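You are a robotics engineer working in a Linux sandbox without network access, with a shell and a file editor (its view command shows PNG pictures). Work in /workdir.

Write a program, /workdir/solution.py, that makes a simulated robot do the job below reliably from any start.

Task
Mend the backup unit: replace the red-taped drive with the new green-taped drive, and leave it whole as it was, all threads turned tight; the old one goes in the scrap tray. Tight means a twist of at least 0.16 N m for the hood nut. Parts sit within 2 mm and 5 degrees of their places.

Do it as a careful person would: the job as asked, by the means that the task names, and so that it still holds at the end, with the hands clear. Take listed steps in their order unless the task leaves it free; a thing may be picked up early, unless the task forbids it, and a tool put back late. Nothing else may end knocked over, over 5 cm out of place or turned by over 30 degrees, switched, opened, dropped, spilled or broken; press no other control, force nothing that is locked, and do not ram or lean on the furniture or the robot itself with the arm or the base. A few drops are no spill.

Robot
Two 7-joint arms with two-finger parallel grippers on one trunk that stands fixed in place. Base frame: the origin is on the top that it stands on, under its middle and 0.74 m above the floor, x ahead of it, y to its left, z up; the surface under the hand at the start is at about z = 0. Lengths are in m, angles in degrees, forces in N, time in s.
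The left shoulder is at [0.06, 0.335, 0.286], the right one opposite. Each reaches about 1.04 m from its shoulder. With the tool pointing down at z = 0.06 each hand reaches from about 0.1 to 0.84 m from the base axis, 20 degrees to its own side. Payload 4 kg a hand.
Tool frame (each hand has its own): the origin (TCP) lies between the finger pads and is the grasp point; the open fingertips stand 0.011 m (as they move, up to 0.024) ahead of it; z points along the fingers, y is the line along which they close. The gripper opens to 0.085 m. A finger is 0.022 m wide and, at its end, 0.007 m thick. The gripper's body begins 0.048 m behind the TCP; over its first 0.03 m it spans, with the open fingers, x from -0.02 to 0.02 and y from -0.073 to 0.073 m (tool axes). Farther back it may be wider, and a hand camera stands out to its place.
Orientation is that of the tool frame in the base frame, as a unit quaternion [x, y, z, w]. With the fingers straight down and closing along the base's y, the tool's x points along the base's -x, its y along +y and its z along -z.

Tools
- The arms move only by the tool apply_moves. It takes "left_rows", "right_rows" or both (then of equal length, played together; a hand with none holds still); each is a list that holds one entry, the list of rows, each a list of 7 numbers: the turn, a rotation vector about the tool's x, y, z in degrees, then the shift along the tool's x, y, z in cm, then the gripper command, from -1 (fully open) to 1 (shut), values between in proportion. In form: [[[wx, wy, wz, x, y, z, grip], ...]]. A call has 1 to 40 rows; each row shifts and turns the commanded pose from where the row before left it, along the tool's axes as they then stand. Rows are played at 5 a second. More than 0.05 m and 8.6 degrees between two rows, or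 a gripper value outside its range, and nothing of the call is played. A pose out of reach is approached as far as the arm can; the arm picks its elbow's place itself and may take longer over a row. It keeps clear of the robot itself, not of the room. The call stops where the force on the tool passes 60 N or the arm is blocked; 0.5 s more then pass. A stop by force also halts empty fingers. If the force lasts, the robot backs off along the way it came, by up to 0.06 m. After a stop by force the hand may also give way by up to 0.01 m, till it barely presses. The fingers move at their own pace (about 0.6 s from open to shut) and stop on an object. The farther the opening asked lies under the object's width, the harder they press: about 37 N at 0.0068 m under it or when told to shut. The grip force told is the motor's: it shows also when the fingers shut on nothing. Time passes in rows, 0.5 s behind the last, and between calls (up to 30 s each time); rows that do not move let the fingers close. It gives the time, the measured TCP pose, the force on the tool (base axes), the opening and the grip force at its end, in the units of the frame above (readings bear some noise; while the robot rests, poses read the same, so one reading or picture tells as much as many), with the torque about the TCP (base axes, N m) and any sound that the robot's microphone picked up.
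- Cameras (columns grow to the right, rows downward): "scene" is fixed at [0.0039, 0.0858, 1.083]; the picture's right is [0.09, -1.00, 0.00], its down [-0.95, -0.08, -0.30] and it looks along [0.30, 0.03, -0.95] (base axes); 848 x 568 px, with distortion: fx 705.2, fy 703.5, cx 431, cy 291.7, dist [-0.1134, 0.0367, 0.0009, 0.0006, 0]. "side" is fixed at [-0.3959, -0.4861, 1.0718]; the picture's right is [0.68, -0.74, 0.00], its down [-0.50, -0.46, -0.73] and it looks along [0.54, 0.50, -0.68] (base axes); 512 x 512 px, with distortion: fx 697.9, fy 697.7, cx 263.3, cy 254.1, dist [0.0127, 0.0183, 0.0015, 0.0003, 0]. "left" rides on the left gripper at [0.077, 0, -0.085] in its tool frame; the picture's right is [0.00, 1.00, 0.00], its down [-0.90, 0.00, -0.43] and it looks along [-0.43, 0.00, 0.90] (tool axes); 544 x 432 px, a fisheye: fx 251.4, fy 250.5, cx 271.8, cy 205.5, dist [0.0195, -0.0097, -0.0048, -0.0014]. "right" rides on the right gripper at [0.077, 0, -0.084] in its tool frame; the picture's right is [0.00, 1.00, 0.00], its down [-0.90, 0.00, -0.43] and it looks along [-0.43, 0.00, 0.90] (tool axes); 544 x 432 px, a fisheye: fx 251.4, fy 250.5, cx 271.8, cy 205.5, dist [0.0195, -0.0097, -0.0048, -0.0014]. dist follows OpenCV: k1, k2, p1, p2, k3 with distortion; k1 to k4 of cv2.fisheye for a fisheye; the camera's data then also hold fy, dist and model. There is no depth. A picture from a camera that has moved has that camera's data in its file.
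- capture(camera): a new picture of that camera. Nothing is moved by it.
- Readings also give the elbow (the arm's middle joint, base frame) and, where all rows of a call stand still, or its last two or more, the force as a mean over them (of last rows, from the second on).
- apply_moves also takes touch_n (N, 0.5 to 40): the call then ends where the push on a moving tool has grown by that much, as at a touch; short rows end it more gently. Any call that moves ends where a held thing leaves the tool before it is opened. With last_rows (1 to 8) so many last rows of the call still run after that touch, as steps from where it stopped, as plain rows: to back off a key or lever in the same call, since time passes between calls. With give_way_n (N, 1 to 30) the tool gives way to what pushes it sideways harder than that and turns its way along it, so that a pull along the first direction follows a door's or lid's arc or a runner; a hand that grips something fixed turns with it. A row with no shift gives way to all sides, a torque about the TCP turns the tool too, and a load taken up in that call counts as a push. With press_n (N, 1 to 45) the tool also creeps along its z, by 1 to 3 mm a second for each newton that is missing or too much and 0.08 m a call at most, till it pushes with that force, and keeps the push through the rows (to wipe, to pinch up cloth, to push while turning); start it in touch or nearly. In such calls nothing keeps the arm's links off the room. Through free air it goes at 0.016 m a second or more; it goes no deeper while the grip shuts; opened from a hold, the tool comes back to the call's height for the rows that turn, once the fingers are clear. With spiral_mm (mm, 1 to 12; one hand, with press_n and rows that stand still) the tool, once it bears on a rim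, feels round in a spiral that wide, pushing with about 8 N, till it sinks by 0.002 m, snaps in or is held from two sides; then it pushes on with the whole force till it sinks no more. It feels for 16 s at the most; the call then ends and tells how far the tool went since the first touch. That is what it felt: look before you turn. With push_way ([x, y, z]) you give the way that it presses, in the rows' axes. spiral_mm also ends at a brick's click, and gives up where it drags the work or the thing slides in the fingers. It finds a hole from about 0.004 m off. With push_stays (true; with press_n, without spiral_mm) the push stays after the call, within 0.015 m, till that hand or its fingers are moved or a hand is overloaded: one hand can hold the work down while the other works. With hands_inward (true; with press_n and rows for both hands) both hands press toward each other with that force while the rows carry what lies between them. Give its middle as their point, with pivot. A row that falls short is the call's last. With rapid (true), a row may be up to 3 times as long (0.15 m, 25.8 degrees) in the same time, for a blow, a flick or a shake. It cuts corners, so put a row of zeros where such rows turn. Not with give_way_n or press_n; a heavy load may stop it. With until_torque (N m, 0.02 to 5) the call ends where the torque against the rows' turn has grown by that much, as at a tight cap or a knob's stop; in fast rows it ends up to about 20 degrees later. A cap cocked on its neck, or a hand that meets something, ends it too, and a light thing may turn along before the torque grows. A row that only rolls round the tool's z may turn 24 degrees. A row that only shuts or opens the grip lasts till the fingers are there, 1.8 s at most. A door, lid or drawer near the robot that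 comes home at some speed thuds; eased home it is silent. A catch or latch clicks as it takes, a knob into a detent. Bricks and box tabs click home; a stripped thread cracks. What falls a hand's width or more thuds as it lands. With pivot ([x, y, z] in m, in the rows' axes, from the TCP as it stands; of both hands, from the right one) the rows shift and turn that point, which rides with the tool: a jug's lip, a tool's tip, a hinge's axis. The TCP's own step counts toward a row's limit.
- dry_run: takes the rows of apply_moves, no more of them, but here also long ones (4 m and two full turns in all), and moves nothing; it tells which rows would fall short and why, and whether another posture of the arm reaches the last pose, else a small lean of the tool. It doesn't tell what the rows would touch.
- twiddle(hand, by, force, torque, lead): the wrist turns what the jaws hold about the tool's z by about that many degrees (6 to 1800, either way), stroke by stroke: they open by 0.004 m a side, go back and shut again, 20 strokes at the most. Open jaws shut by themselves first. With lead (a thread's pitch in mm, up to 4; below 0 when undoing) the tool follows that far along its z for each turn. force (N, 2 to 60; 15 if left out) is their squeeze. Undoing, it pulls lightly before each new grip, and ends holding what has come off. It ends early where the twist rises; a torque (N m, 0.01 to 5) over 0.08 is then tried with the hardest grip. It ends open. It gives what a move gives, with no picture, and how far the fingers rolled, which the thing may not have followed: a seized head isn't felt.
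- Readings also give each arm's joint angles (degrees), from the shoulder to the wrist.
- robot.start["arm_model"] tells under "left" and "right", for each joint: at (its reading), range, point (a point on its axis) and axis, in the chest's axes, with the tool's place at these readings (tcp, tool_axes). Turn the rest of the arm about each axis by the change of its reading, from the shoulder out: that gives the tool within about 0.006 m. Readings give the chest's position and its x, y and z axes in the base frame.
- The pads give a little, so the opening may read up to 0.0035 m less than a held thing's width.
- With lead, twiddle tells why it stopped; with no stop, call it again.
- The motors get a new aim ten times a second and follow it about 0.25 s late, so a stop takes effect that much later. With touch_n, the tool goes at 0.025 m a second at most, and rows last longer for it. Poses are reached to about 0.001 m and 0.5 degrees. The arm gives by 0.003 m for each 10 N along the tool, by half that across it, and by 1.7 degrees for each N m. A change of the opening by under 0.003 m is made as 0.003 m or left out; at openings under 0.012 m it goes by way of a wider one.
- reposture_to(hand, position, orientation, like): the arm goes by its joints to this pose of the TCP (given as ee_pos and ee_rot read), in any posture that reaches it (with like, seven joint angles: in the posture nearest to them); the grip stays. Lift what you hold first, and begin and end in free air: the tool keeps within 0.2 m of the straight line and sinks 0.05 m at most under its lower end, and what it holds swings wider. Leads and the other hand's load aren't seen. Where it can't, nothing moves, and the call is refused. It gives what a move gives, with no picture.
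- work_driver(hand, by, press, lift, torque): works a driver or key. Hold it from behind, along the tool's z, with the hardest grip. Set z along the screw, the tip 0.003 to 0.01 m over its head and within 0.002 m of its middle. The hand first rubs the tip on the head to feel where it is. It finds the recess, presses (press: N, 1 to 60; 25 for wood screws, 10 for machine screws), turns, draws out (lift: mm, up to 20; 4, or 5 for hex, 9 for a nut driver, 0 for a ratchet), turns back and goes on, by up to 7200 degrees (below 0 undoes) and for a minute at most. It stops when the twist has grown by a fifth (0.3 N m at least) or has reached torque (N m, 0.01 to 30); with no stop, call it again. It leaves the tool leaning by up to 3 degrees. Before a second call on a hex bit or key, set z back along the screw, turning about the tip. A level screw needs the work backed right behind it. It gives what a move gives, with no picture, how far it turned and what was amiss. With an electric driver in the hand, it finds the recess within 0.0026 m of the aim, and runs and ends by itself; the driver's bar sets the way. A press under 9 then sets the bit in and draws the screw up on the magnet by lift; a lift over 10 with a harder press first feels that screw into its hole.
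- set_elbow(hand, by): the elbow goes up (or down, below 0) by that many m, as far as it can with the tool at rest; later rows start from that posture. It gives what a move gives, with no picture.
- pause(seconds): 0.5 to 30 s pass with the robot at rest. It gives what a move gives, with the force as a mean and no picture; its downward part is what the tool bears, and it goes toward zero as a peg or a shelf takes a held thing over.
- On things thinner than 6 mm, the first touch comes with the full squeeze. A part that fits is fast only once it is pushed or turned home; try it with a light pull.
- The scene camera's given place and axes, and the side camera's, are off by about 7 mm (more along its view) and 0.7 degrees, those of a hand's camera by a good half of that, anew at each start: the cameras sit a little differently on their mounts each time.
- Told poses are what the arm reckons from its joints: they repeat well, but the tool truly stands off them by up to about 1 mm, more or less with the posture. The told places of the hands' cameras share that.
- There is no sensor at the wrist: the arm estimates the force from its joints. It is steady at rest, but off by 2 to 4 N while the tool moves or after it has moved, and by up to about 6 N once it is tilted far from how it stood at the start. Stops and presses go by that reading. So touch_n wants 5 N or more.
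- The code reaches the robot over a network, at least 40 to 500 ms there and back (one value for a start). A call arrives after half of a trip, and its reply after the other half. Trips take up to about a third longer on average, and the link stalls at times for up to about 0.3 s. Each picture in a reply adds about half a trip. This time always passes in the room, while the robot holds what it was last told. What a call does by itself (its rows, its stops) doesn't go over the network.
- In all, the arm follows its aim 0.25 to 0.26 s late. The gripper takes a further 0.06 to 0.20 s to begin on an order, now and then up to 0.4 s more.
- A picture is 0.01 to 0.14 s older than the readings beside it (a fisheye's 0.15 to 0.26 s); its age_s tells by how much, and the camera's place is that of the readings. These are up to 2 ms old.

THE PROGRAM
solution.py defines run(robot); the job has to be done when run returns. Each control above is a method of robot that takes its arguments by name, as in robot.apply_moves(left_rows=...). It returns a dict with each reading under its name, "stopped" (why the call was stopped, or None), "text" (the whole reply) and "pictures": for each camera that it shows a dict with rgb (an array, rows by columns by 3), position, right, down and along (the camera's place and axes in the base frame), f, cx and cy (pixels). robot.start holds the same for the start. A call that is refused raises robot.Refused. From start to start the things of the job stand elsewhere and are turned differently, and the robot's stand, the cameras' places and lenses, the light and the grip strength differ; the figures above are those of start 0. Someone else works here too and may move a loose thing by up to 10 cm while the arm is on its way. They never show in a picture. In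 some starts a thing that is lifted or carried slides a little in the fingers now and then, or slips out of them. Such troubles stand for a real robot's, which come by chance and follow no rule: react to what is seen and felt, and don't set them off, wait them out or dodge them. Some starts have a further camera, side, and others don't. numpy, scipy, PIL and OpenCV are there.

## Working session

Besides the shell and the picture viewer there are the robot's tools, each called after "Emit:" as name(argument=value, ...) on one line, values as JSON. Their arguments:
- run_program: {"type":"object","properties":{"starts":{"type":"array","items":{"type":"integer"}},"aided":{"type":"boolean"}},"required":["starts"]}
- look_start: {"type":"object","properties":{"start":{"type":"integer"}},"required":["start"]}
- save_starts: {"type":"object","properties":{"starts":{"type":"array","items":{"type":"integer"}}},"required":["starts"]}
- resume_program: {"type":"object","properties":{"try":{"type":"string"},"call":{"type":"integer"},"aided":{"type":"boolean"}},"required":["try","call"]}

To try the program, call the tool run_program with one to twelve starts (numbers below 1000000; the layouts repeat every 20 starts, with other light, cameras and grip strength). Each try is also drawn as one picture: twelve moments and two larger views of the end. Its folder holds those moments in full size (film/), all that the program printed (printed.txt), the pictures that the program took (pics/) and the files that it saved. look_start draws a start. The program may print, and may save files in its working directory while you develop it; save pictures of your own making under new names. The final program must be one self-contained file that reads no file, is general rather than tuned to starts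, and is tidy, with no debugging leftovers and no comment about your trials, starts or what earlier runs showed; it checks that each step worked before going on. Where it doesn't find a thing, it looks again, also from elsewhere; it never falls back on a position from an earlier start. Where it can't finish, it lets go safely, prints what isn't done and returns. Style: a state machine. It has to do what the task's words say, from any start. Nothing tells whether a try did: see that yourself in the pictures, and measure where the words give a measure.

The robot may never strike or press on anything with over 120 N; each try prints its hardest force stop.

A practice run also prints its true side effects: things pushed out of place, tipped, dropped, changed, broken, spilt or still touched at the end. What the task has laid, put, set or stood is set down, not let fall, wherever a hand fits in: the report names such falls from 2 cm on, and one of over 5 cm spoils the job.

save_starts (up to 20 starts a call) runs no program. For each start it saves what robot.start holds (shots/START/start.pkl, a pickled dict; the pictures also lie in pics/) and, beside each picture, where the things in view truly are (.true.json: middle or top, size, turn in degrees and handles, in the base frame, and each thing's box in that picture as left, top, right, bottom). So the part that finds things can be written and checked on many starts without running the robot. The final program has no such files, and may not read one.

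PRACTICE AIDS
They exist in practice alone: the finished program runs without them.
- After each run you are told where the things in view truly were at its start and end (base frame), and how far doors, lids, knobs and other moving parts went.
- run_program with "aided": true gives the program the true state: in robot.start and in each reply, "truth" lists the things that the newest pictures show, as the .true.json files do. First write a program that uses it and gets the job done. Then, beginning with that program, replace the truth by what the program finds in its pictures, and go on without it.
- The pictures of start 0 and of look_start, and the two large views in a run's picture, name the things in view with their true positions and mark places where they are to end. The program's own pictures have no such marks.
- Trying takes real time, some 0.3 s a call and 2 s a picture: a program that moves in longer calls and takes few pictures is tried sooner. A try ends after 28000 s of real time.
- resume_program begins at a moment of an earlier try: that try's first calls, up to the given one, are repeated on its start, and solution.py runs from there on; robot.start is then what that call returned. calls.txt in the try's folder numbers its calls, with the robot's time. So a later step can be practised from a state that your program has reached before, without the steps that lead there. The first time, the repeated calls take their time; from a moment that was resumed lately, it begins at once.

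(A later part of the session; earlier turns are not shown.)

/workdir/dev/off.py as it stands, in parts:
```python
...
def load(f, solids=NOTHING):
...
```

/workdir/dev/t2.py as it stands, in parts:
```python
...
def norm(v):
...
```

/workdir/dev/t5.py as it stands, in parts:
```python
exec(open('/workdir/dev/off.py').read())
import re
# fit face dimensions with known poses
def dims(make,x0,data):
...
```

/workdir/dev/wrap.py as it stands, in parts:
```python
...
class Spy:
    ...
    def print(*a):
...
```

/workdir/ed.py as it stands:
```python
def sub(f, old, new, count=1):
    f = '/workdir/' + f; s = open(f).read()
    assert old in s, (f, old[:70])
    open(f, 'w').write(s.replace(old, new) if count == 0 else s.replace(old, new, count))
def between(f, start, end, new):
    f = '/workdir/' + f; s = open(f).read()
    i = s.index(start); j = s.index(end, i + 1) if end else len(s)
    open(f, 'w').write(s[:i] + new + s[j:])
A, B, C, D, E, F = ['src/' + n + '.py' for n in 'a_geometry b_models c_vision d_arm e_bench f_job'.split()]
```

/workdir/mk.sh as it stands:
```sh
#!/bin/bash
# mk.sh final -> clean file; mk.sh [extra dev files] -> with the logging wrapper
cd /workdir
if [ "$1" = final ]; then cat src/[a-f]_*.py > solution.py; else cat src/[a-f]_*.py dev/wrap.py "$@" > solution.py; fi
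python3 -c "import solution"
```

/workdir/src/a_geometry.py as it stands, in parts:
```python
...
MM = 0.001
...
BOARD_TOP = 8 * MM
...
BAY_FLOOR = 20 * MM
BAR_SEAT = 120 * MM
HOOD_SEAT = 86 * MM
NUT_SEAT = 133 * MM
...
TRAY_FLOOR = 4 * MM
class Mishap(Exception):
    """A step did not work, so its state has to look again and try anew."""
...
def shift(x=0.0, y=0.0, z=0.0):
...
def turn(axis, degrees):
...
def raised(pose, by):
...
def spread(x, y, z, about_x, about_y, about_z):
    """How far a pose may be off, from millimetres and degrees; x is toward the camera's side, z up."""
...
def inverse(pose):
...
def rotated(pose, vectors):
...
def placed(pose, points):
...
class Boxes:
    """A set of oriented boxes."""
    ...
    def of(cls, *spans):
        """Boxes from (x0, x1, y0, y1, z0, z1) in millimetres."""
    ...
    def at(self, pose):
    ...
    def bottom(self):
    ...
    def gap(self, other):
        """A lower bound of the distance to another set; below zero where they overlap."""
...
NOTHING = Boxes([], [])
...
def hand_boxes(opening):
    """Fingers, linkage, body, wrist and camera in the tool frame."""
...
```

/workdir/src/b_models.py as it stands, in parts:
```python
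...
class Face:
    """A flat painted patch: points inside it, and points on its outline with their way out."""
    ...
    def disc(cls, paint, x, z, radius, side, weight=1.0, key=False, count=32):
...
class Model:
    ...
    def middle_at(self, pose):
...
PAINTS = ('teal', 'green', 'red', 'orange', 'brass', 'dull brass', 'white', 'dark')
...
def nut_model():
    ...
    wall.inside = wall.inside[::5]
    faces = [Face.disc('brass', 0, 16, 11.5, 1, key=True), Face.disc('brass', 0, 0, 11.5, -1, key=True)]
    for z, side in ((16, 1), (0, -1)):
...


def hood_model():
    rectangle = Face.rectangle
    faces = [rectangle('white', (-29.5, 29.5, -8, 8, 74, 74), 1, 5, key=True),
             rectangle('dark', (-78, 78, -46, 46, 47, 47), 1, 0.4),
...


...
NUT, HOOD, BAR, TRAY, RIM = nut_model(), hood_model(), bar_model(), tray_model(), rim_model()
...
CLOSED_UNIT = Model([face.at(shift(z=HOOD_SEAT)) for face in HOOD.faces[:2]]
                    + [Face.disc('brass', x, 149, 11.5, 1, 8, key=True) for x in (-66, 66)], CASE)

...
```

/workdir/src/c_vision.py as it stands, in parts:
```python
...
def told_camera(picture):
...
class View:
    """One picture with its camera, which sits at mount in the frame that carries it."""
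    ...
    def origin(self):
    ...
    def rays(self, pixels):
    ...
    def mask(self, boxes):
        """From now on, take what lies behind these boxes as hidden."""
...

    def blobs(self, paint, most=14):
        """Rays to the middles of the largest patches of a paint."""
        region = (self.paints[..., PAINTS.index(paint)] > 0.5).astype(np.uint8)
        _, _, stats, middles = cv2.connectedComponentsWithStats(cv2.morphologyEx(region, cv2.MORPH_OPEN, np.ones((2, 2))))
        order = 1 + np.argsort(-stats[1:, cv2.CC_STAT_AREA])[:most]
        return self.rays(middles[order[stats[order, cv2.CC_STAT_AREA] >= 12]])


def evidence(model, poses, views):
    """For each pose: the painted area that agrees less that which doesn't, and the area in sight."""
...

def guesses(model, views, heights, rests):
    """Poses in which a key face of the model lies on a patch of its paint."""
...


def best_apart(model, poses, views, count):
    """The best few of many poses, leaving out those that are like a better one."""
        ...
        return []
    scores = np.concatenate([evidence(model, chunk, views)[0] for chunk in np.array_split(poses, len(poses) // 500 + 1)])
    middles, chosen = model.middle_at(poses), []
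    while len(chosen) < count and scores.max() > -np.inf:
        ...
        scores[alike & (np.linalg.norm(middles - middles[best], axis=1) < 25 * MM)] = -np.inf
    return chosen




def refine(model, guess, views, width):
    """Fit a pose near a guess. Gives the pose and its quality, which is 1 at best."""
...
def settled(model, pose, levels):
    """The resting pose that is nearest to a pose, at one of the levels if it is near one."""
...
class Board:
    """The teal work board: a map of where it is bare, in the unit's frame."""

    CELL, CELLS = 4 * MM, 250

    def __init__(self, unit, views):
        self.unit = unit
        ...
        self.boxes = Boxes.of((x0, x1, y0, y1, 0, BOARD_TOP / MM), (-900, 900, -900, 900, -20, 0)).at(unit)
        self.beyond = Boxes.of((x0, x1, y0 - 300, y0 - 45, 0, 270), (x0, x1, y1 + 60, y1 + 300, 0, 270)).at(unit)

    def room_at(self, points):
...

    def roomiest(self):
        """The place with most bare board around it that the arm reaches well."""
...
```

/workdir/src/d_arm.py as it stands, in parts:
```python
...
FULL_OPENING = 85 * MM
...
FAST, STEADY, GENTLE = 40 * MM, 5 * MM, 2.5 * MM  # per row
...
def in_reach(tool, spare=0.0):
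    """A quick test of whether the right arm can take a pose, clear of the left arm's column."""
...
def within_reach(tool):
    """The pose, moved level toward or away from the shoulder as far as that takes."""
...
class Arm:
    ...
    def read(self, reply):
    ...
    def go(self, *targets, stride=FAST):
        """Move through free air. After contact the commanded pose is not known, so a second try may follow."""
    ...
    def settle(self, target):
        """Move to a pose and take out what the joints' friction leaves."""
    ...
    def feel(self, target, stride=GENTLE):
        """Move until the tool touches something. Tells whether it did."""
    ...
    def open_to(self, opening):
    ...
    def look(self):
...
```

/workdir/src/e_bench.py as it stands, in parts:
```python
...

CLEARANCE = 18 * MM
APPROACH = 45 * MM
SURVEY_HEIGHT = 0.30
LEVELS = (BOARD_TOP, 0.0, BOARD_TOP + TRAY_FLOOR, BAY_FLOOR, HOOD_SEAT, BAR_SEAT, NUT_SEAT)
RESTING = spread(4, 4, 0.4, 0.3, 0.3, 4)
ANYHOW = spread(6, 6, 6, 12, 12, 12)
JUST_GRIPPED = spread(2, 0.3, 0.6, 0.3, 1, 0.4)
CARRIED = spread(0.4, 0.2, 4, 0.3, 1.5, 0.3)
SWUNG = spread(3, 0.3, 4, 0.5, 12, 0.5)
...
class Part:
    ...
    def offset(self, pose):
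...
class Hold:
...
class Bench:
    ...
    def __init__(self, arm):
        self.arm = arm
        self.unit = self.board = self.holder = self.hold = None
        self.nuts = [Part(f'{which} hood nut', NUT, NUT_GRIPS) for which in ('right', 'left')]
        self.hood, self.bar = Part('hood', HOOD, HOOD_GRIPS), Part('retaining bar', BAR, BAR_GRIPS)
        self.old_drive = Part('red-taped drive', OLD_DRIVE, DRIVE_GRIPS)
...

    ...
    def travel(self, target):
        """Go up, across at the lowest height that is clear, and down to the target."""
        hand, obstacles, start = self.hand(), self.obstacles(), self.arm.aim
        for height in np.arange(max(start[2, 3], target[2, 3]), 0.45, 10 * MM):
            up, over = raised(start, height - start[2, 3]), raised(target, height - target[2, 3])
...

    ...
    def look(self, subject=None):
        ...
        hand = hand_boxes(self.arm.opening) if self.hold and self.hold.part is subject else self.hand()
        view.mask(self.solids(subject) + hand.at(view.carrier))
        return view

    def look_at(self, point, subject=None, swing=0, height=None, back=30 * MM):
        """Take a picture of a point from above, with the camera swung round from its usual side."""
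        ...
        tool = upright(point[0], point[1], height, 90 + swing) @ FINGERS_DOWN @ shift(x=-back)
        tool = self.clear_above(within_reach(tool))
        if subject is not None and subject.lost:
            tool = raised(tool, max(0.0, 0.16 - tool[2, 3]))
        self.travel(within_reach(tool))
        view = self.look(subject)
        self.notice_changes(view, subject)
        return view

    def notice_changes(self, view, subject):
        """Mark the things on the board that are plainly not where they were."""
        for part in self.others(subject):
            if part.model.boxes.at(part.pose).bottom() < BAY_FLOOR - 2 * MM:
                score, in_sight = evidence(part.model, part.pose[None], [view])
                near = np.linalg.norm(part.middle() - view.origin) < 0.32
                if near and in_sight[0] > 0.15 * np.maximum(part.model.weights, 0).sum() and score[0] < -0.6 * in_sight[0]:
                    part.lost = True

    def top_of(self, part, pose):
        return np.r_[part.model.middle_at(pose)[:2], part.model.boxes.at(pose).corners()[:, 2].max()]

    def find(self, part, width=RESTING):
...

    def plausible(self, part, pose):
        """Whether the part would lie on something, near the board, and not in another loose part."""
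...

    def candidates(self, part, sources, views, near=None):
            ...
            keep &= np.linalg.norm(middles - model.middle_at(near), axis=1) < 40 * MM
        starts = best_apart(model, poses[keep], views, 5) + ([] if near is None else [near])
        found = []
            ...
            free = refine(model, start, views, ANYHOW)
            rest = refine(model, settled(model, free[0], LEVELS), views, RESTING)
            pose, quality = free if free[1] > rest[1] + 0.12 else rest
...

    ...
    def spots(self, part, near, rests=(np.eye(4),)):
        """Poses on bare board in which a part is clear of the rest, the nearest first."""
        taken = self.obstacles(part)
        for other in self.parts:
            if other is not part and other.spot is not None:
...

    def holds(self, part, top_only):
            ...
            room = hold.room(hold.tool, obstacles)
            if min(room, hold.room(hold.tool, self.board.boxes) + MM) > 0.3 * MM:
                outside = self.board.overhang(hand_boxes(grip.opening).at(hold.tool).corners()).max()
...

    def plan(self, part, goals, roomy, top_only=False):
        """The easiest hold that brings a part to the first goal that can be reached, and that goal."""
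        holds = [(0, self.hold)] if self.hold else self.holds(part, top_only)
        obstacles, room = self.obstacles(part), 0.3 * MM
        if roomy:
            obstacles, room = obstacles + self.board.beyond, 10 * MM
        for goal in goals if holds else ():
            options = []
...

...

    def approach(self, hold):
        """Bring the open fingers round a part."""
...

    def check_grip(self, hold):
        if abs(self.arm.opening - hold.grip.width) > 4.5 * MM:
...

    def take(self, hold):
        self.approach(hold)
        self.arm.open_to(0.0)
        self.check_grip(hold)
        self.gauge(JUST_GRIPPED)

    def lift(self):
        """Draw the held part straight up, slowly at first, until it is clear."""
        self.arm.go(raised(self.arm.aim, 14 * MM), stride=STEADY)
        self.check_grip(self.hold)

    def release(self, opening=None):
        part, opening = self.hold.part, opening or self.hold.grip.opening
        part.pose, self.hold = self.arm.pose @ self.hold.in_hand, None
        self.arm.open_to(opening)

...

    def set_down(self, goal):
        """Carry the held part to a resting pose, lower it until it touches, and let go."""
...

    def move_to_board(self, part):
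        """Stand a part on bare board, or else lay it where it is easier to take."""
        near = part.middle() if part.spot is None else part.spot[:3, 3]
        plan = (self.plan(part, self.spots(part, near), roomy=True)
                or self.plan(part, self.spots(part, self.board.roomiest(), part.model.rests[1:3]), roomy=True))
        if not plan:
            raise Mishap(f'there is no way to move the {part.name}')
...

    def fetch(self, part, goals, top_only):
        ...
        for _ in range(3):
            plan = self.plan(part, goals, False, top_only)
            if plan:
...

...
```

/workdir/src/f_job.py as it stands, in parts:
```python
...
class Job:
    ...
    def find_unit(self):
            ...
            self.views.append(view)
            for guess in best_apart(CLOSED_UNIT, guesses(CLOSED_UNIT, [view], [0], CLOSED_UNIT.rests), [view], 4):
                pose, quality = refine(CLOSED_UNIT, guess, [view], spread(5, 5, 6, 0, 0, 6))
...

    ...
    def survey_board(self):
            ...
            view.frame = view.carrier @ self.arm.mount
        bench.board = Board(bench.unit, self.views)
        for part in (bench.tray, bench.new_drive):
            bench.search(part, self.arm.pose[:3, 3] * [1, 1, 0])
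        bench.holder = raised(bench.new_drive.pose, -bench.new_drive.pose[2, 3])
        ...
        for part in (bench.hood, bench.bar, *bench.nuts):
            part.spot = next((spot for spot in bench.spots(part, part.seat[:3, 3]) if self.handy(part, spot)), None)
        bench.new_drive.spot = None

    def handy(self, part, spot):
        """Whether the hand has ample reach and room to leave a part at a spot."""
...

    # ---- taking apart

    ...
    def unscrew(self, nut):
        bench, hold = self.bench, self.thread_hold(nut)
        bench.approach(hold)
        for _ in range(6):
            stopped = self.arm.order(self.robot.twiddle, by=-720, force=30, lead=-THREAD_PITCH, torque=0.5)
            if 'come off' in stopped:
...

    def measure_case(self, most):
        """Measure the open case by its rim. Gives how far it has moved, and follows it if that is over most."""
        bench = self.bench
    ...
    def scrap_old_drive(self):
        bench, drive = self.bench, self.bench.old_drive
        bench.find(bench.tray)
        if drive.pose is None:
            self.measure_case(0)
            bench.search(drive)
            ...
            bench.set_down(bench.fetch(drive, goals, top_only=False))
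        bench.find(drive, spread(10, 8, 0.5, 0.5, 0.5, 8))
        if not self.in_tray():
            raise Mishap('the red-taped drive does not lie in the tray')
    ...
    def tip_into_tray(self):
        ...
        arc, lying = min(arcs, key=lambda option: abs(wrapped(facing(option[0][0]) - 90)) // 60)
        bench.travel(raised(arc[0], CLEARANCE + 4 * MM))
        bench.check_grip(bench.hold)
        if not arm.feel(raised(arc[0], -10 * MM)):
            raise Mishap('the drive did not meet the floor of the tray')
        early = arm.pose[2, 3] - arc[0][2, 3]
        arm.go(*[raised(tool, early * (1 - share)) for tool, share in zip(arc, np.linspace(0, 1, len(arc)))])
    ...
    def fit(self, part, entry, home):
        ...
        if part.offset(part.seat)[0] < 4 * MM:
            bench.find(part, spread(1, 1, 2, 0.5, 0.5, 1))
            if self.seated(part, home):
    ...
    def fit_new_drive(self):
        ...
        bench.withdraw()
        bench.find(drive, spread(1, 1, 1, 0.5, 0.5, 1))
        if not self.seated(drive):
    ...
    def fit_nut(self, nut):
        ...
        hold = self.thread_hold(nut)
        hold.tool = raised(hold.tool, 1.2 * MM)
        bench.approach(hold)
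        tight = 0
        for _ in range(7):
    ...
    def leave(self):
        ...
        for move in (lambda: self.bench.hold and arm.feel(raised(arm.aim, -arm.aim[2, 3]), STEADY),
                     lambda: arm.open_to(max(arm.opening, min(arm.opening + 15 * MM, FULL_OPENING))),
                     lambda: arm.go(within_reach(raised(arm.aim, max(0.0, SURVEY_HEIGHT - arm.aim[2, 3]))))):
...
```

```bash
cd /workdir && for d in runs/017_* runs/018_*; do echo $d; grep -E '^!!|SEARCH|searched' $d/log.txt | tail -n +5 | cut -c1-150 | head -14; done
```

```text
runs/017_start0
  SEARCH p34 red-taped drive q=0.82
  searched p37 red-taped drive (290.2 135.0 19.6 h90.0 l0.0) err=(0.2 -0.0 -0.4) true yaw -90.0 tilt 0
!! t702 fit new drive: the arm did not get there (out of reach)
!! t715 fit new drive: the arm did not get there (out of reach)
!! t728 fit new drive: the arm did not get there (out of reach)
!! t741 fit new drive: the arm did not get there (out of reach)
!! t755 fit new drive: the arm did not get there (out of reach)
!! t758 Not done: fit new drive, fit bar, fit hood, fit left nut, fit right nut, check result
runs/017_start18
  SEARCH p34 red-taped drive q=0.82
  searched p37 red-taped drive (290.4 134.6 19.6 h90.0 l0.1) err=(0.3 -0.3 -0.4) true yaw -90.0 tilt 0
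!! t668 fit new drive: the arm did not get there (out of reach)
!! t680 fit new drive: the arm did not get there (out of reach)
!! t692 fit new drive: the arm did not get there (out of reach)
!! t704 fit new drive: the arm did not get there (out of reach)
!! t716 fit new drive: the arm did not get there (out of reach)
!! t719 Not done: fit new drive, fit bar, fit hood, fit left nut, fit right nut, check result
runs/017_start3
  SEARCH p35 red-taped drive q=0.83
  searched p38 red-taped drive (290.0 85.1 20.1 h90.2 l0.1) err=(-0.0 0.0 0.1) true yaw -90.0 tilt 0
!! t621 scrap old drive: the part slipped out of the fingers
  SEARCH p39 red-taped drive q=0.64
  searched p42 red-taped drive (289.9 85.3 19.9 h90.0 l0.1) err=(-0.2 0.3 -1.1) true yaw -90.0 tilt 0
!! t698 fit new drive: the arm did not get there (out of reach)
!! t710 fit new drive: the arm did not get there (out of reach)
!! t721 fit new drive: the arm did not get there (out of reach)
!! t728 fit new drive: the fingers did not meet the top of the drive
!! t740 fit new drive: the arm did not get there (out of reach)
!! t742 Not done: fit new drive, fit bar, fit hood, fit left nut, fit right nut, check result
runs/017_start6
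!! t545 remove left nut: the arm did not get there (out of reach)
!! t548 recover: the arm did not get there (out of reach)
!! t552 recover: the arm did not get there (out of reach)
!! t554 recover: the arm did not get there (out of reach)
!! t555 recover: the arm did not get there (out of reach)
!! t566 leaving: the arm did not get there (out of reach)
!! t566 Not done: remove left nut, remove hood, remove bar, scrap old drive, fit new drive, fit bar, fit hood, fit left nut, fit right nut, check resu
runs/018_start1
!! t557 remove left nut: the part slipped out of the fingers
  SEARCH p27 left hood nut q=0.86
  searched p30 left hood nut (439.9 -64.6 8.2 h-152.4 l0.0) err=(-0.1 -0.6 0.2) true yaw -113.0 tilt 0
!! t602 remove bar: there is no way to move the retaining bar
!! t608 remove bar: there is no way to move the retaining bar
!! t613 remove bar: there is no way to move the retaining bar
!! t619 remove bar: there is no way to move the retaining bar
!! t625 remove bar: there is no way to move the retaining bar
!! t625 leaving: -1.0070588235294116 is not a number from -1 to 1
!! t625 leaving: -1.0070588235294116 is not a number from -1 to 1
!! t625 Not done: remove bar, scrap old drive, fit new drive, fit bar, fit hood, fit left nut, fit right nut, check result
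runs/018_start12
  SEARCH p44 red-taped drive q=0.83
  searched p47 red-taped drive (240.0 134.7 20.0 h90.1 l0.1) err=(-0.1 -0.3 0.0) true yaw -90.0 tilt 0
!! t808 fit hood: the fingers do not hold the hood
  SEARCH p74 hood q=0.07
  searched p77 hood (342.7 99.3 7.8 h-90.8 l0.2) err=(-0.2 0.3 -0.2) true yaw -91.0 tilt 0
!! t1393 leaving: -1.0023529411764702 is not a number from -1 to 1
!! t1393 leaving: -1.0023529411764702 is not a number from -1 to 1
!! t1393 The backup unit is mended.
runs/018_start15
  SEARCH p44 red-taped drive q=0.84
  searched p47 red-taped drive (240.1 84.5 19.9 h90.0 l0.1) err=(0.0 -0.5 -0.1) true yaw -90.0 tilt 0
!! t825 fit hood: the part slipped out of the fingers
  SEARCH p72 hood q=0.53
  searched p75 hood (367.4 93.9 7.8 h-89.6 l0.3) err=(-0.5 -0.2 -0.2) true yaw -90.0 tilt 0
!! t907 fit left nut: the part slipped out of the fingers
  SEARCH p86 left hood nut q=0.78
  searched p94 left hood nut (363.2 224.9 8.1 h-76.8 l0.0) err=(0.2 -0.1 0.1) true yaw -96.0 tilt 0
!! t1463 leaving: -1.0070588235294116 is not a number from -1 to 1
!! t1463 leaving: -1.0070588235294116 is not a number from -1 to 1
!! t1463 The backup unit is mended.
runs/018_start4
  SEARCH p43 red-taped drive q=0.79
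  searched p46 red-taped drive (289.7 84.7 19.9 h90.3 l0.1) err=(-0.4 -0.3 -0.1) true yaw -90.0 tilt 0
  SEARCH p75 green-taped drive q=0.83
  searched p78 green-taped drive (323.7 -206.0 17.2 h5.4 l90.0) err=(33.5 -241.0 -52.8) true yaw -90.0 tilt 0
!! t1261 leaving: -1.004705882352941 is not a number from -1 to 1
!! t1261 leaving: -1.004705882352941 is not a number from -1 to 1
!! t1261 The backup unit is mended.
runs/018_start6
  SEARCH p43 red-taped drive q=0.85
  searched p46 red-taped drive (239.2 134.2 20.0 h89.9 l0.1) err=(-0.9 -0.8 -0.0) true yaw -90.0 tilt 0
!! t1315 leaving: -1.0070588235294116 is not a number from -1 to 1
!! t1315 leaving: -1.0070588235294116 is not a number from -1 to 1
!! t1315 The backup unit is mended.
runs/018_start9
  SEARCH p43 red-taped drive q=0.83
  searched p46 red-taped drive (289.7 84.5 20.1 h89.8 l0.1) err=(-0.4 -0.5 0.1) true yaw -90.0 tilt 0
!! t1286 leaving: -1.0023529411764702 is not a number from -1 to 1
!! t1286 leaving: -1.0023529411764702 is not a number from -1 to 1
!! t1286 The backup unit is mended.
```

```bash
cd /workdir && sed -n '/t907/,/searched p94/p' runs/018_start15/log.txt | grep -v '^    #' | cut -c1-170; python3 - <<'E'
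import pickle,cv2,numpy as np
L=[pickle.load(open(f'runs/018_start15/p{n:03d}.pkl','rb'))['pictures']['right']['rgb'][:,:,::-1] for n in (87,88,89,90)]
cv2.imwrite('a.png',np.vstack([np.hstack(L[:2]),np.hstack(L[2:])]))
E
```

```text
!! t907 fit left nut: the part slipped out of the fingers
== RECOVER t907 #294 
  SEARCH p86 left hood nut q=0.78
   cands p87 [('(390.0 -105.7 31.3 h93.3 l90.0)', 0.7), ('(591.3 208.0 15.9 h101.4 l74.1)', 0.4)]
   cands p89 []
   cands p91 [('(581.8 208.3 8.0 h-106.5 l0.0)', 0.11), ('(570.4 203.4 4.0 h29.2 l89.3)', 0.0), ('(578.4 197.6 10.9 h58.2 l88.7)', 0.0)]
   cands p92 [('(363.5 224.9 11.9 h-74.0 l0.0)', 0.99), ('(389.7 -105.5 31.3 h89.9 l89.9)', 0.66), ('(369.2 228.1 26.4 h1.9 l115.2)', 0.49)]
   cands p94 [('(363.2 224.9 8.1 h-76.8 l0.0)', 0.96), ('(363.2 224.9 8.1 h-150.8 l0.0)', 0.95), ('(351.8 227.3 19.3 h-15.2 l90.0)', 0.27)]
  searched p94 left hood nut (363.2 224.9 8.1 h-76.8 l0.0) err=(0.2 -0.1 0.1) true yaw -96.0 tilt 0
```

View /workdir/a.png

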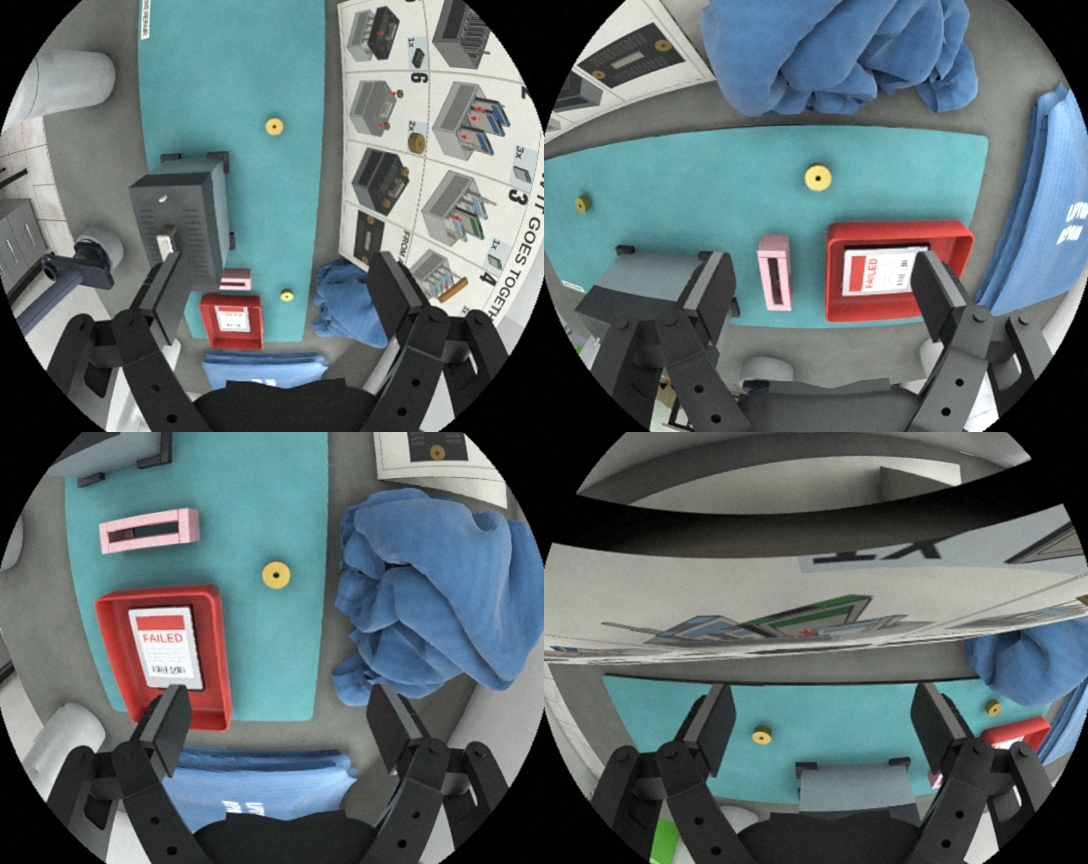

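```bash
cd /workdir && cat > dev/t6.py <<'E'
exec(open('/workdir/dev/off.py').read())
st=pickle.load(open('shots/0/start.pkl','rb')); p=st['pictures']['scene']; v=View(p,np.eye(4),told_camera(p))
for px,z in (((153,5),.265),((432,28),.265),((181,173),0),((420,198),0),((490,215),0),((560,220),0),((632,215),0),((205,204),.008),((647,231),.008)):
    r=v.rays(np.array(px,float)); print(px,(v.origin+r*(z-v.origin[2])/r[2])*1000)
E
python3 dev/t6.py; python3 -c "
import json
T=json.load(open('/workdir/shots/0/pics/000_scene.true.json'))
for t in (T if isinstance(T,list) else T['things']): print(str(t)[:260])"
```

```text
(153, 5) [655.63 547.81 265.  ]
(432, 28) [643.04 141.07 265.  ]
(181, 173) [515.38 564.94   0.  ]
(420, 198) [502.11 148.54   0.  ]
(490, 215) [481.52  29.34   0.  ]
(560, 220) [483.2  -87.88   0.  ]
(632, 215) [ 503.87 -209.43    0.  ]
(205, 204) [457.34 508.02   8.  ]
(647, 231) [ 473.56 -232.44    8.  ]
{'name': 'black hood', 'centre': [0.29, 0.15, 0.123], 'size': [0.156, 0.092, 0.074], 'yaw': -90.0, 'tilt': 0, 'foot_top_z': [0.086, 0.16], 'box': [353, 271, 466, 347]}
{'name': 'green-taped drive', 'centre': [0.325, 0.0, 0.058], 'size': [0.01, 0.07, 0.1], 'yaw': -90.0, 'tilt': 0, 'foot_top_z': [0.008, 0.108], 'box': [505, 272, 518, 329]}
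{'name': 'hood nut', 'centre': [0.29, 0.216, 0.141], 'size': [0.023, 0.023, 0.016], 'yaw': -90.0, 'tilt': 0, 'foot_top_z': [0.133, 0.149], 'box': [355, 290, 372, 308]}
{'name': 'hood nut', 'centre': [0.29, 0.084, 0.141], 'size': [0.023, 0.023, 0.016], 'yaw': -90.0, 'tilt': 0, 'foot_top_z': [0.133, 0.149], 'box': [448, 296, 464, 315]}
{'name': 'scrap', 'top': [0.325, -0.135, 0.012], 'size': [0.154, 0.119], 'yaw': -90.0}
{'name': 'rumpled work t-shirt', 'centre': [0.592, -0.057, 0.044], 'corners': [[0.502, 0.014, 0.003], [0.528, -0.205, 0.007], [0.677, -0.158, 0.002], [0.655, 0.019, 0.061]], 'top_z': 0.144, 'own_corners': [[0.498, -0.065, 0.003], [0.602, -0.039, 0.002], [0.511
{'name': 'drive leaflet', 'centre': [0.624, 0.362, 0.133], 'size': [0.42, 0.193, 0.265], 'yaw': -93.0, 'tilt': 0, 'foot_top_z': [0.0, 0.265], 'box': [148, -1, 435, 202]}
{'name': 'backup unit case', 'centre': [0.29, 0.15, 0.077], 'size': [0.156, 0.092, 0.137], 'yaw': -90.0, 'tilt': 0, 'foot_top_z': [0.008, 0.145], 'box': [356, 297, 461, 357]}
{'name': 'teal work board', 'centre': [0.345, 0.15, 0.019], 'size': [0.76, 0.28, 0.038], 'yaw': -90.0, 'tilt': 0, 'foot_top_z': [0.0, 0.038], 'box': [184, 203, 650, 396]}
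{'name': 'scrap tray', 'centre': [0.325, -0.135, 0.026], 'size': [0.16, 0.125, 0.035], 'yaw': -90.0, 'tilt': 0, 'foot_top_z': [0.008, 0.043], 'box': [541, 272, 646, 358]}
```

```bash
cd /workdir && python3 st.py 018 | cut -c1-200; sed -n '/== FIT_HOOD/,/t808/p' runs/018_start12/log.txt | cut -c1-190 | head -20
```

```text
SEARCH   green-taped drive  n=  1 
SEARCH   hood               n=  2 
SEARCH   left hood nut      n=  2 
SEARCH   red-taped drive    n=  5 
find     green-taped drive  n= 15 q 0.66/0.74 err med [-0.3  0.2 -0.3] max [0.7 0.5 1.9]
find     hood               n= 24 q 0.64/0.74 err med [-0.2 -0.1 -0.2] max [1.5 0.8 0.9]
find     hood nut           n= 55 q 0.75/0.91 err med [-0.3 -0.3  0. ] max [1.2 0.9 1.1]
find     red-taped drive    n= 10 q 0.69/0.77 err med [-0.4  0.   0. ] max [1.2 1.2 0.6]
find     retaining bar      n= 25 q 0.88/1.00 err med [-0.4 -0.3  0.1] max [1.5 1.1 1.2]
find     scrap tray         n= 10 q 0.67/0.80 err med [-1.2  0.4 -1.6] max [2.  1.1 2. ]
gauge    FIT_BAR            n= 16 q 0.46/0.88 err med [-0.4  0.   0.6] max [1.3 2.7 1.4]
gauge    FIT_HOOD           n= 18 q 0.53/0.71 err med [-0.4 -0.2  0.4] max [1.5 1.2 1.3]
gauge    FIT_NEW_DRIVE      n= 15 q 0.62/0.70 err med [-0.3  0.3 -0.3] max [0.8 1.  0.9]
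gauge    FIT_NUT            n= 31 q 0.75/0.85 err med [-0.4  0.2  0.4] max [1.6 0.8 1.3]
gauge    REMOVE_BAR         n=  5 q 0.64/0.74 err med [-0.1  3.6  1.2] max [1.7 4.2 1.4]
gauge    REMOVE_HOOD        n=  6 q 0.57/0.74 err med [0.2 0.2 0.2] max [0.7 1.8 0.3]
gauge    SCRAP_OLD_DRIVE    n= 10 q 0.63/0.69 err med [-0.2 -0.1 -0.4] max [1.3 1.1 1.7]
searched green-taped drive  n=  7 q 1.00/1.00 err med [-0.1 -0.2 -0.2] max [ 33.5 241.   52.8]
searched hood               n=  2 q 1.00/1.00 err med [-0.4  0.  -0.2] max [0.5 0.3 0.2]
searched hood nut           n=  2 q 1.00/1.00 err med [ 0.  -0.4  0.2] max [0.2 0.6 0.2]
searched red-taped drive    n=  5 q 1.00/1.00 err med [-0.4 -0.5  0. ] max [0.9 0.8 0.1]
searched scrap tray         n=  6 q 1.00/1.00 err med [-0.8  0.6 -0.9] max [2.2 0.7 1.6]
spiral   FIT_BAR            n=  1 
spiral   FIT_HOOD           n=  2 
== FIT_HOOD t793 #229 
    #230 t796 apply  p=(371.7 49.4 156.8) w=85.1 F=(1 0 -0) j7=15 
    #232 t798 apply  p=(371.8 139.4 156.5) w=85.1 F=(1 -0 -1) j7=13 
  find p72 hood q=0.72 (372.6 144.2 7.6 h90.5 l0.9) err=(-0.9 0.0 -0.4) true yaw -90.0 tilt 0
  take hood 0 (371.5 143.9 82.4 h90.5 l179.1)
    #234 t800 apply  p=(371.0 143.4 127.8) w=39.7 F=(2 -0 0) j7=12 
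    #235 t803 apply {'touch_n': 7.0} p=(371.8 143.8 83.0) w=39.7 F=(1 1 -0) j7=11 
    #236 t804 apply  p=(371.3 143.6 82.7) w=39.7 F=(2 -1 -1) j7=10 
    #237 t805 apply  p=(371.3 143.6 82.8) w=39.7 F=(2 -1 -1) j7=10 
    #238 t806 apply  p=(371.7 143.6 82.4) w=39.7 F=(-0 0 -0) j7=10 
    #239 t807 apply  p=(371.7 143.6 82.6) w=39.7 F=(-1 0 -1) j7=10 
    #240 t808 apply  p=(371.2 144.6 81.5) w=0.0 F=(0 1 -2) j7=10 
== FIT_HOOD t809 #241 
    #242 t811 apply  p=(372.1 49.3 156.1) w=84.8 F=(1 0 -2) j7=16 
    #244 t813 apply  p=(372.8 139.3 156.7) w=84.8 F=(1 -1 -2) j7=14 
  SEARCH p74 hood q=0.07
    #246 t816 apply  p=(372.2 114.4 300.5) w=84.8 F=(2 1 -0) j7=19 
   cands p75 [('(342.7 98.6 8.0 h-91.0 l0.1)', 0.93), ('(267.8 92.4 43.1 h90.4 l70.2)', 0.27), ('(311.0 157.2 53.8 h11.4 l89.7)', 0.0)]
    #248 t821 apply  p=(342.9 99.0 181.6) w=84.8 F=(0 2 -1) j7=-67 
    #250 t825 apply  p=(342.6 68.8 181.0) w=84.8 F=(2 -1 -0) j7=11 
```

```bash
cd /workdir && cp -r src src_018 && cat > e1.py <<'E'
from ed import *
# true dimensions
sub(B, "(-29.5, 29.5, -8, 8, 74, 74)", "(-30, 30, -8, 8, 72, 72)")
sub(B, "Face.disc('brass', 0, 16, 11.5, 1, key=True), Face.disc('brass', 0, 0, 11.5, -1, key=True)", "Face.disc('brass', 0, 16, 12, 1, key=True), Face.disc('brass', 0, 0, 12, -1, key=True)")
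sub(B, "Face.disc('brass', x, 149, 11.5, 1, 8, key=True)", "Face.disc('brass', x, 149, 12, 1, 8, key=True)")
sub(A, "import re\n", "")
# fence
sub(C, """        self.beyond = Boxes.of((x0, x1, y0 - 300, y0 - 45, 0, 270), (x0, x1, y1 + 60, y1 + 300, 0, 270)).at(unit)
""", """        far_edge = unit @ shift(y=(y0 - 12) * MM) @ turn('x', 26)
        self.fence = (Boxes.of((x0, x1, -300, 0, -150, 300)).at(far_edge)
                      + Boxes.of((x0, x1, y1 + 60, y1 + 300, 0, 270)).at(unit))
""")
sub(C, '''    """The teal work board: a map of where it is bare, in the unit's frame."""
''', '''    """The teal work board: a map of where it is bare, in the unit's frame.

    A fence along its long edges, leaning out on the far side, stands for whatever is beyond them.
    """
''')
sub(C, "    def roomiest(self):", '''    def inward(self, point):
        """The level way from a point to the board's long middle line."""
        across = placed(inverse(self.unit), point[None])[0, 1]
        return self.unit[:3, 1] * np.sign((self.low[1] + self.high[1]) / 2 - across)

    def roomiest(self):''')
sub(C, "def blobs(self, paint, most=14):", "def blobs(self, paint, most=40):")
sub(C, """        region = (self.paints[..., PAINTS.index(paint)] > 0.5).astype(np.uint8)
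        _, _, stats, middles = cv2.connectedComponentsWithStats(cv2.morphologyEx(region, cv2.MORPH_OPEN, np.ones((2, 2))))
""", """        region = (self.paints[..., PAINTS.index(paint)] > 0.5).astype(np.uint8)
        region = cv2.morphologyEx(region, cv2.MORPH_OPEN, np.ones((2, 2)))
        _, _, stats, middles = cv2.connectedComponentsWithStats(region)
""")
between(C, "def guesses(", "def best_apart", '''def guesses(model, views, level):
    """Poses in which the model rests at a level with a key face on a patch of its paint."""
    poses = []
    headings = np.array([turn('z', angle) for angle in range(0, 360, 15)])
    keys = [face for face in model.faces if face.key]
    for view, paint in itertools.product(views, {face.paint for face in keys}):
        rays = view.blobs(paint)
        rays = rays[rays[:, 2] < -0.3]
        for face, rest in itertools.product(keys, model.rests):
            if face.paint == paint and rotated(rest, face.normal)[2] > -0.1:
                turned = headings @ rest
                offsets = rotated(turned, face.middle[None])[:, 0]
                height = level - model.boxes.at(rest).bottom() + offsets[0, 2]
                hits = view.origin + rays * ((height - view.origin[2]) / rays[:, 2:])
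                batch = np.tile(turned, (len(hits), 1, 1, 1))
                batch[..., :3, 3] = hits[:, None] - offsets
                poses.append(batch.reshape(-1, 4, 4))
    return np.concatenate(poses)


''')
sub(C, "    return chosen\n\n\n\n\ndef refine", "    return chosen\n\n\ndef refine")
sub(C, """    scores = np.concatenate([evidence(model, chunk, views)[0] for chunk in np.array_split(poses, len(poses) // 500 + 1)])
""", """    chunks = np.array_split(poses, len(poses) // 500 + 1)
    scores = np.concatenate([evidence(model, chunk, views)[0] for chunk in chunks])
""")
sub(F, "guesses(CLOSED_UNIT, [view], [0], CLOSED_UNIT.rests)", "guesses(CLOSED_UNIT, [view], 0.0)")

sub(E, "        self.unit = self.board = self.holder = self.hold = None\n", "        self.unit = self.board = self.holder = self.hold = None\n        self.fence = self.shunned = NOTHING\n")
sub(E, """        hand, obstacles, start = self.hand(), self.obstacles(), self.arm.aim
""", """        hand, obstacles, start = self.hand(), self.obstacles() + self.fence, self.arm.aim
""")
sub(E, """        tool = self.clear_above(within_reach(tool))
        if subject is not None and subject.lost:
            tool = raised(tool, max(0.0, 0.16 - tool[2, 3]))
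        self.travel(within_reach(tool))
""", """        if subject is not None and subject.lost:
            tool = raised(tool, max(0.0, 0.16 - height))
        tool, hand = within_reach(tool), self.hand()
        while hand.at(tool).gap(self.fence) < CLEARANCE:
            tool = shift(*5 * MM * self.board.inward(tool[:3, 3])) @ tool
        self.travel(within_reach(self.clear_above(tool)))
""")
sub(E, """        view.mask(self.solids(subject) + hand.at(view.carrier))
        return view
""", """        view.mask(self.solids(subject) + hand.at(view.carrier))
        self.notice_changes(view, subject)
        return view
""")
sub(E, """        view = self.look(subject)
        self.notice_changes(view, subject)
        return view
""", """        return self.look(subject)
""")
between(E, "        for part in self.others(subject):\n            if part.model.boxes.at(part.pose).bottom()", "    def top_of", '''        for part in self.others(subject):
            if np.linalg.norm(part.middle() - view.origin) < 0.32 and not self.on_unit(part.middle()):
                score, in_sight = evidence(part.model, part.pose[None], [view])
                enough = in_sight[0] > 0.15 * np.maximum(part.model.weights, 0).sum()
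                part.lost = enough and score[0] < -0.6 * in_sight[0]

    def on_unit(self, point):
        return np.abs(placed(inverse(self.unit), point[None])[0, :2] / [0.085, 0.055]).max() < 1

''')
between(E, "    def plausible(", "        starts = best_apart(", '''    def floors(self, part):
        """The levels on which a part may lie, each with the middle and the radius of its extent."""
        floors = [(BOARD_TOP, self.unit[:3, 3], 1.0)]
        floors += [(level, self.unit[:3, 3], 0.1) for level in (BAY_FLOOR, HOOD_SEAT, BAR_SEAT)]
        if self.hood in self.others(part):
            floors.append((self.hood.pose[2, 3] + NUT_SEAT - HOOD_SEAT, self.hood.middle(), 0.1))
        return floors

    def plausible(self, part, pose):
        """Whether the part would lie on something, and is not its like taken for it."""
        boxes = part.model.boxes.at(pose)
        return (boxes.bottom() > -8 * MM and boxes.gap(self.obstacles(part) + self.board.boxes) < 10 * MM
                and all(boxes.gap(other.model.boxes.at(other.pose)) > -5 * MM
                        for other in self.others(part) if other.grips is part.grips))

    def candidates(self, part, sources, views, near=None):
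        """Poses of a part that the pictures suggest, with their quality, the best first."""
        model, poses, floors = part.model, [], self.floors(part)
        for level, middle, radius in floors:
            resting = guesses(model, sources, level)
            poses.append(resting[np.linalg.norm((model.middle_at(resting) - middle)[:, :2], axis=1) < radius])
        poses = np.concatenate(poses)
        middles = model.middle_at(poses)
        keep = self.board.surrounds(middles)
        for other in self.others(part):
            if other.grips is part.grips:
                keep &= np.linalg.norm(middles - other.middle(), axis=1) > 18 * MM
        if near is not None:
            keep &= np.linalg.norm(middles - model.middle_at(near), axis=1) < 40 * MM
        levels = [0.0, BOARD_TOP + TRAY_FLOOR] + [floor[0] for floor in floors]
''')
sub(E, "settled(model, free[0], LEVELS)", "settled(model, free[0], levels)")
sub(E, "LEVELS = (BOARD_TOP, 0.0, BOARD_TOP + TRAY_FLOOR, BAY_FLOOR, HOOD_SEAT, BAR_SEAT, NUT_SEAT)\n", "")
sub(C, "    def inward(self, point):", '''    def surrounds(self, points):
        """Whether each point is on the board, or beside it where the hand could still go."""
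        local = placed(inverse(self.unit), points)[..., :2]
        return ((local > self.low - [0.2, 0.04]) & (local < self.high + [0.2, 0.12])).all(-1)

    def inward(self, point):''')
# planning tiers
sub(E, """        taken = self.obstacles(part)
        for other in self.parts:""", """        taken = self.obstacles(part) + self.shunned
        for other in self.parts:""")
sub(E, "def plan(self, part, goals, roomy, top_only=False):", "def plan(self, part, goals, room, top_only=False):")
sub(E, """        obstacles, room = self.obstacles(part), 0.3 * MM
        if roomy:
            obstacles, room = obstacles + self.board.beyond, 10 * MM
""", """        obstacles = self.obstacles(part) + (self.fence if room > SNUG else NOTHING)
""")
sub(E, "            if min(room, hold.room(hold.tool, self.board.boxes) + MM) > 0.3 * MM:", "            if min(room, hold.room(hold.tool, self.board.boxes) + MM) > SNUG:")
sub(E, "CLEARANCE = 18 * MM\n", "CLEARANCE = 18 * MM\nAMPLE, SNUG = 10 * MM, 0.3 * MM  # room round the hand\n")
sub(E, """        plan = (self.plan(part, self.spots(part, near), roomy=True)
                or self.plan(part, self.spots(part, self.board.roomiest(), part.model.rests[1:3]), roomy=True))
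""", """        plan = (self.plan(part, self.spots(part, near), AMPLE)
                or self.plan(part, self.spots(part, near), 2 * MM)
                or self.plan(part, self.spots(part, self.board.roomiest(), part.model.rests[1:3]), AMPLE))
""")
sub(E, "self.plan(part, goals, False, top_only)", "self.plan(part, goals, SNUG, top_only)")
between(E, "    def approach(self, hold):", "    def check_grip", '''    def hover(self, hold):
        self.arm.asked_opening = hold.grip.opening
        self.travel(hold.tool @ shift(z=-APPROACH))

    def approach(self, hold):
        """From where they hover, bring the open fingers round a part."""
        if self.arm.feel(hold.tool, STEADY) and np.linalg.norm(self.arm.pose[:3, 3] - hold.tool[:3, 3]) > 3 * MM:
            raise Mishap(f'the fingers met something on their way to the {hold.part.name}')
        self.arm.settle(hold.tool)

''')
between(E, "    def take(self, hold):", "    def lift", '''    def take(self, hold):
        """Grip a part, after a last look at whether it is still there."""
        part, planned = hold.part, hold.part.pose
        self.hover(hold)
        if refine(part.model, planned, [self.look(part)], KNOWN)[1] < 0.45:
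            self.find(part)
            if part.offset(planned)[0] > 2 * MM:
                raise Mishap(f'the {part.name} has been moved')
            self.hover(hold)
        self.approach(hold)
        self.arm.open_to(0.0)
        self.check_grip(hold)
        self.gauge(JUST_GRIPPED)

''')
sub(E, "ANYHOW = ", "KNOWN = spread(1, 1, 2, 0.5, 0.5, 1)\nANYHOW = ")
between(E, "    def set_down(self, goal):", "    def move_to_board", '''    def touch_down(self, tool):
        """Lower the held part until it stands, which should be with the tool at this pose."""
        part = self.hold.part
        if self.arm.feel(raised(tool, 10 * MM), STEADY):
            self.shunned += part.model.boxes.at(tool @ self.hold.in_hand)
            raise Mishap(f'something is in the way of the {part.name}')
        if not self.arm.feel(raised(tool, -10 * MM)):
            raise Mishap(f'the {part.name} did not come to rest')

    def set_down(self, goal):
        """Carry the held part to a resting pose, lower it until it touches, and let go."""
        hold = self.hold
        self.travel(raised(hold.tool_for(goal), 30 * MM))
        self.check_grip(hold)
        self.gauge(CARRIED if hold.grip.from_top else SWUNG)
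        self.touch_down(hold.tool_for(goal))
        self.release()
        hold.part.pose = shift(*hold.part.middle()[:2] - hold.part.model.middle_at(goal)[:2]) @ goal
        self.withdraw()

''')
sub(F, """        bench.board = Board(bench.unit, self.views)
""", """        bench.board = Board(bench.unit, self.views)
        bench.fence = bench.board.fence
""")
sub(F, """            part.spot = next((spot for spot in bench.spots(part, part.seat[:3, 3]) if self.handy(part, spot)), None)
""", """            handy = (spot for spare in (35 * MM, 10 * MM) for spot in bench.spots(part, part.seat[:3, 3])
                     if self.handy(part, spot, spare))
            part.spot = next(handy, None)
""")
between(F, "    def handy(", "    # ---- taking apart", '''    def handy(self, part, spot, spare):
        """Whether the hand has ample room, and reach to spare, to leave a part at a spot."""
        grip = part.grips[0]
        tool = spot @ grip.tool
        taken = sum((other.model.boxes.at(other.spot) for other in self.bench.parts if other.spot is not None),
                    self.bench.obstacles(part) + self.bench.fence)
        return in_reach(tool, spare) and hand_boxes(grip.opening).at(tool).gap(taken) > AMPLE + MM

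''')
sub(F, """        bench, hold = self.bench, self.thread_hold(nut)
        bench.approach(hold)
""", """        bench, hold = self.bench, self.thread_hold(nut)
        bench.hover(hold)
        bench.approach(hold)
""")
sub(F, """        hold.tool = raised(hold.tool, 1.2 * MM)
""", """        hold.tool = raised(hold.tool, 1.2 * MM)
        bench.hover(hold)
""")
sub(F, '''    def measure_case(self, most):
        """Measure the open case by its rim. Gives how far it has moved, and follows it if that is over most."""''', '''    def measure_case(self):
        """Measure the open case anew, by its rim."""''')
sub(F, "measure_case(0)", "measure_case()", 0)
sub(F, """        bench.travel(raised(arc[0], CLEARANCE + 4 * MM))
        bench.check_grip(bench.hold)
        if not arm.feel(raised(arc[0], -10 * MM)):
            raise Mishap('the drive did not meet the floor of the tray')
""", """        bench.travel(raised(arc[0], APPROACH))
        bench.check_grip(bench.hold)
        if refine(TRAY, bench.tray.pose, [bench.look(bench.tray)], RESTING)[1] < 0.3:
            print('TRAY DOUBT')
        bench.touch_down(arc[0])
""")
sub(F, """        bench.find(drive, spread(10, 8, 0.5, 0.5, 0.5, 8))
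""", """        bench.find(bench.tray)
        bench.find(drive, spread(10, 8, 0.5, 0.5, 0.5, 8))
""")
sub(F, "spread(1, 1, 2, 0.5, 0.5, 1)", "KNOWN", 0)
sub(F, "spread(1, 1, 1, 0.5, 0.5, 1)", "KNOWN", 0)
sub(F, "arm.open_to(max(arm.opening, min(arm.opening + 15 * MM, FULL_OPENING)))", "arm.open_to(min(arm.opening + 15 * MM, FULL_OPENING))")
E
python3 e1.py && ./mk.sh && grep -n "beyond" src/*.py
```

```text
src/c_vision.py:301:    A fence along its long edges, leaning out on the far side, stands for whatever is beyond them.
src/c_vision.py:334:        """How far each point lies beyond the board's edge."""
```

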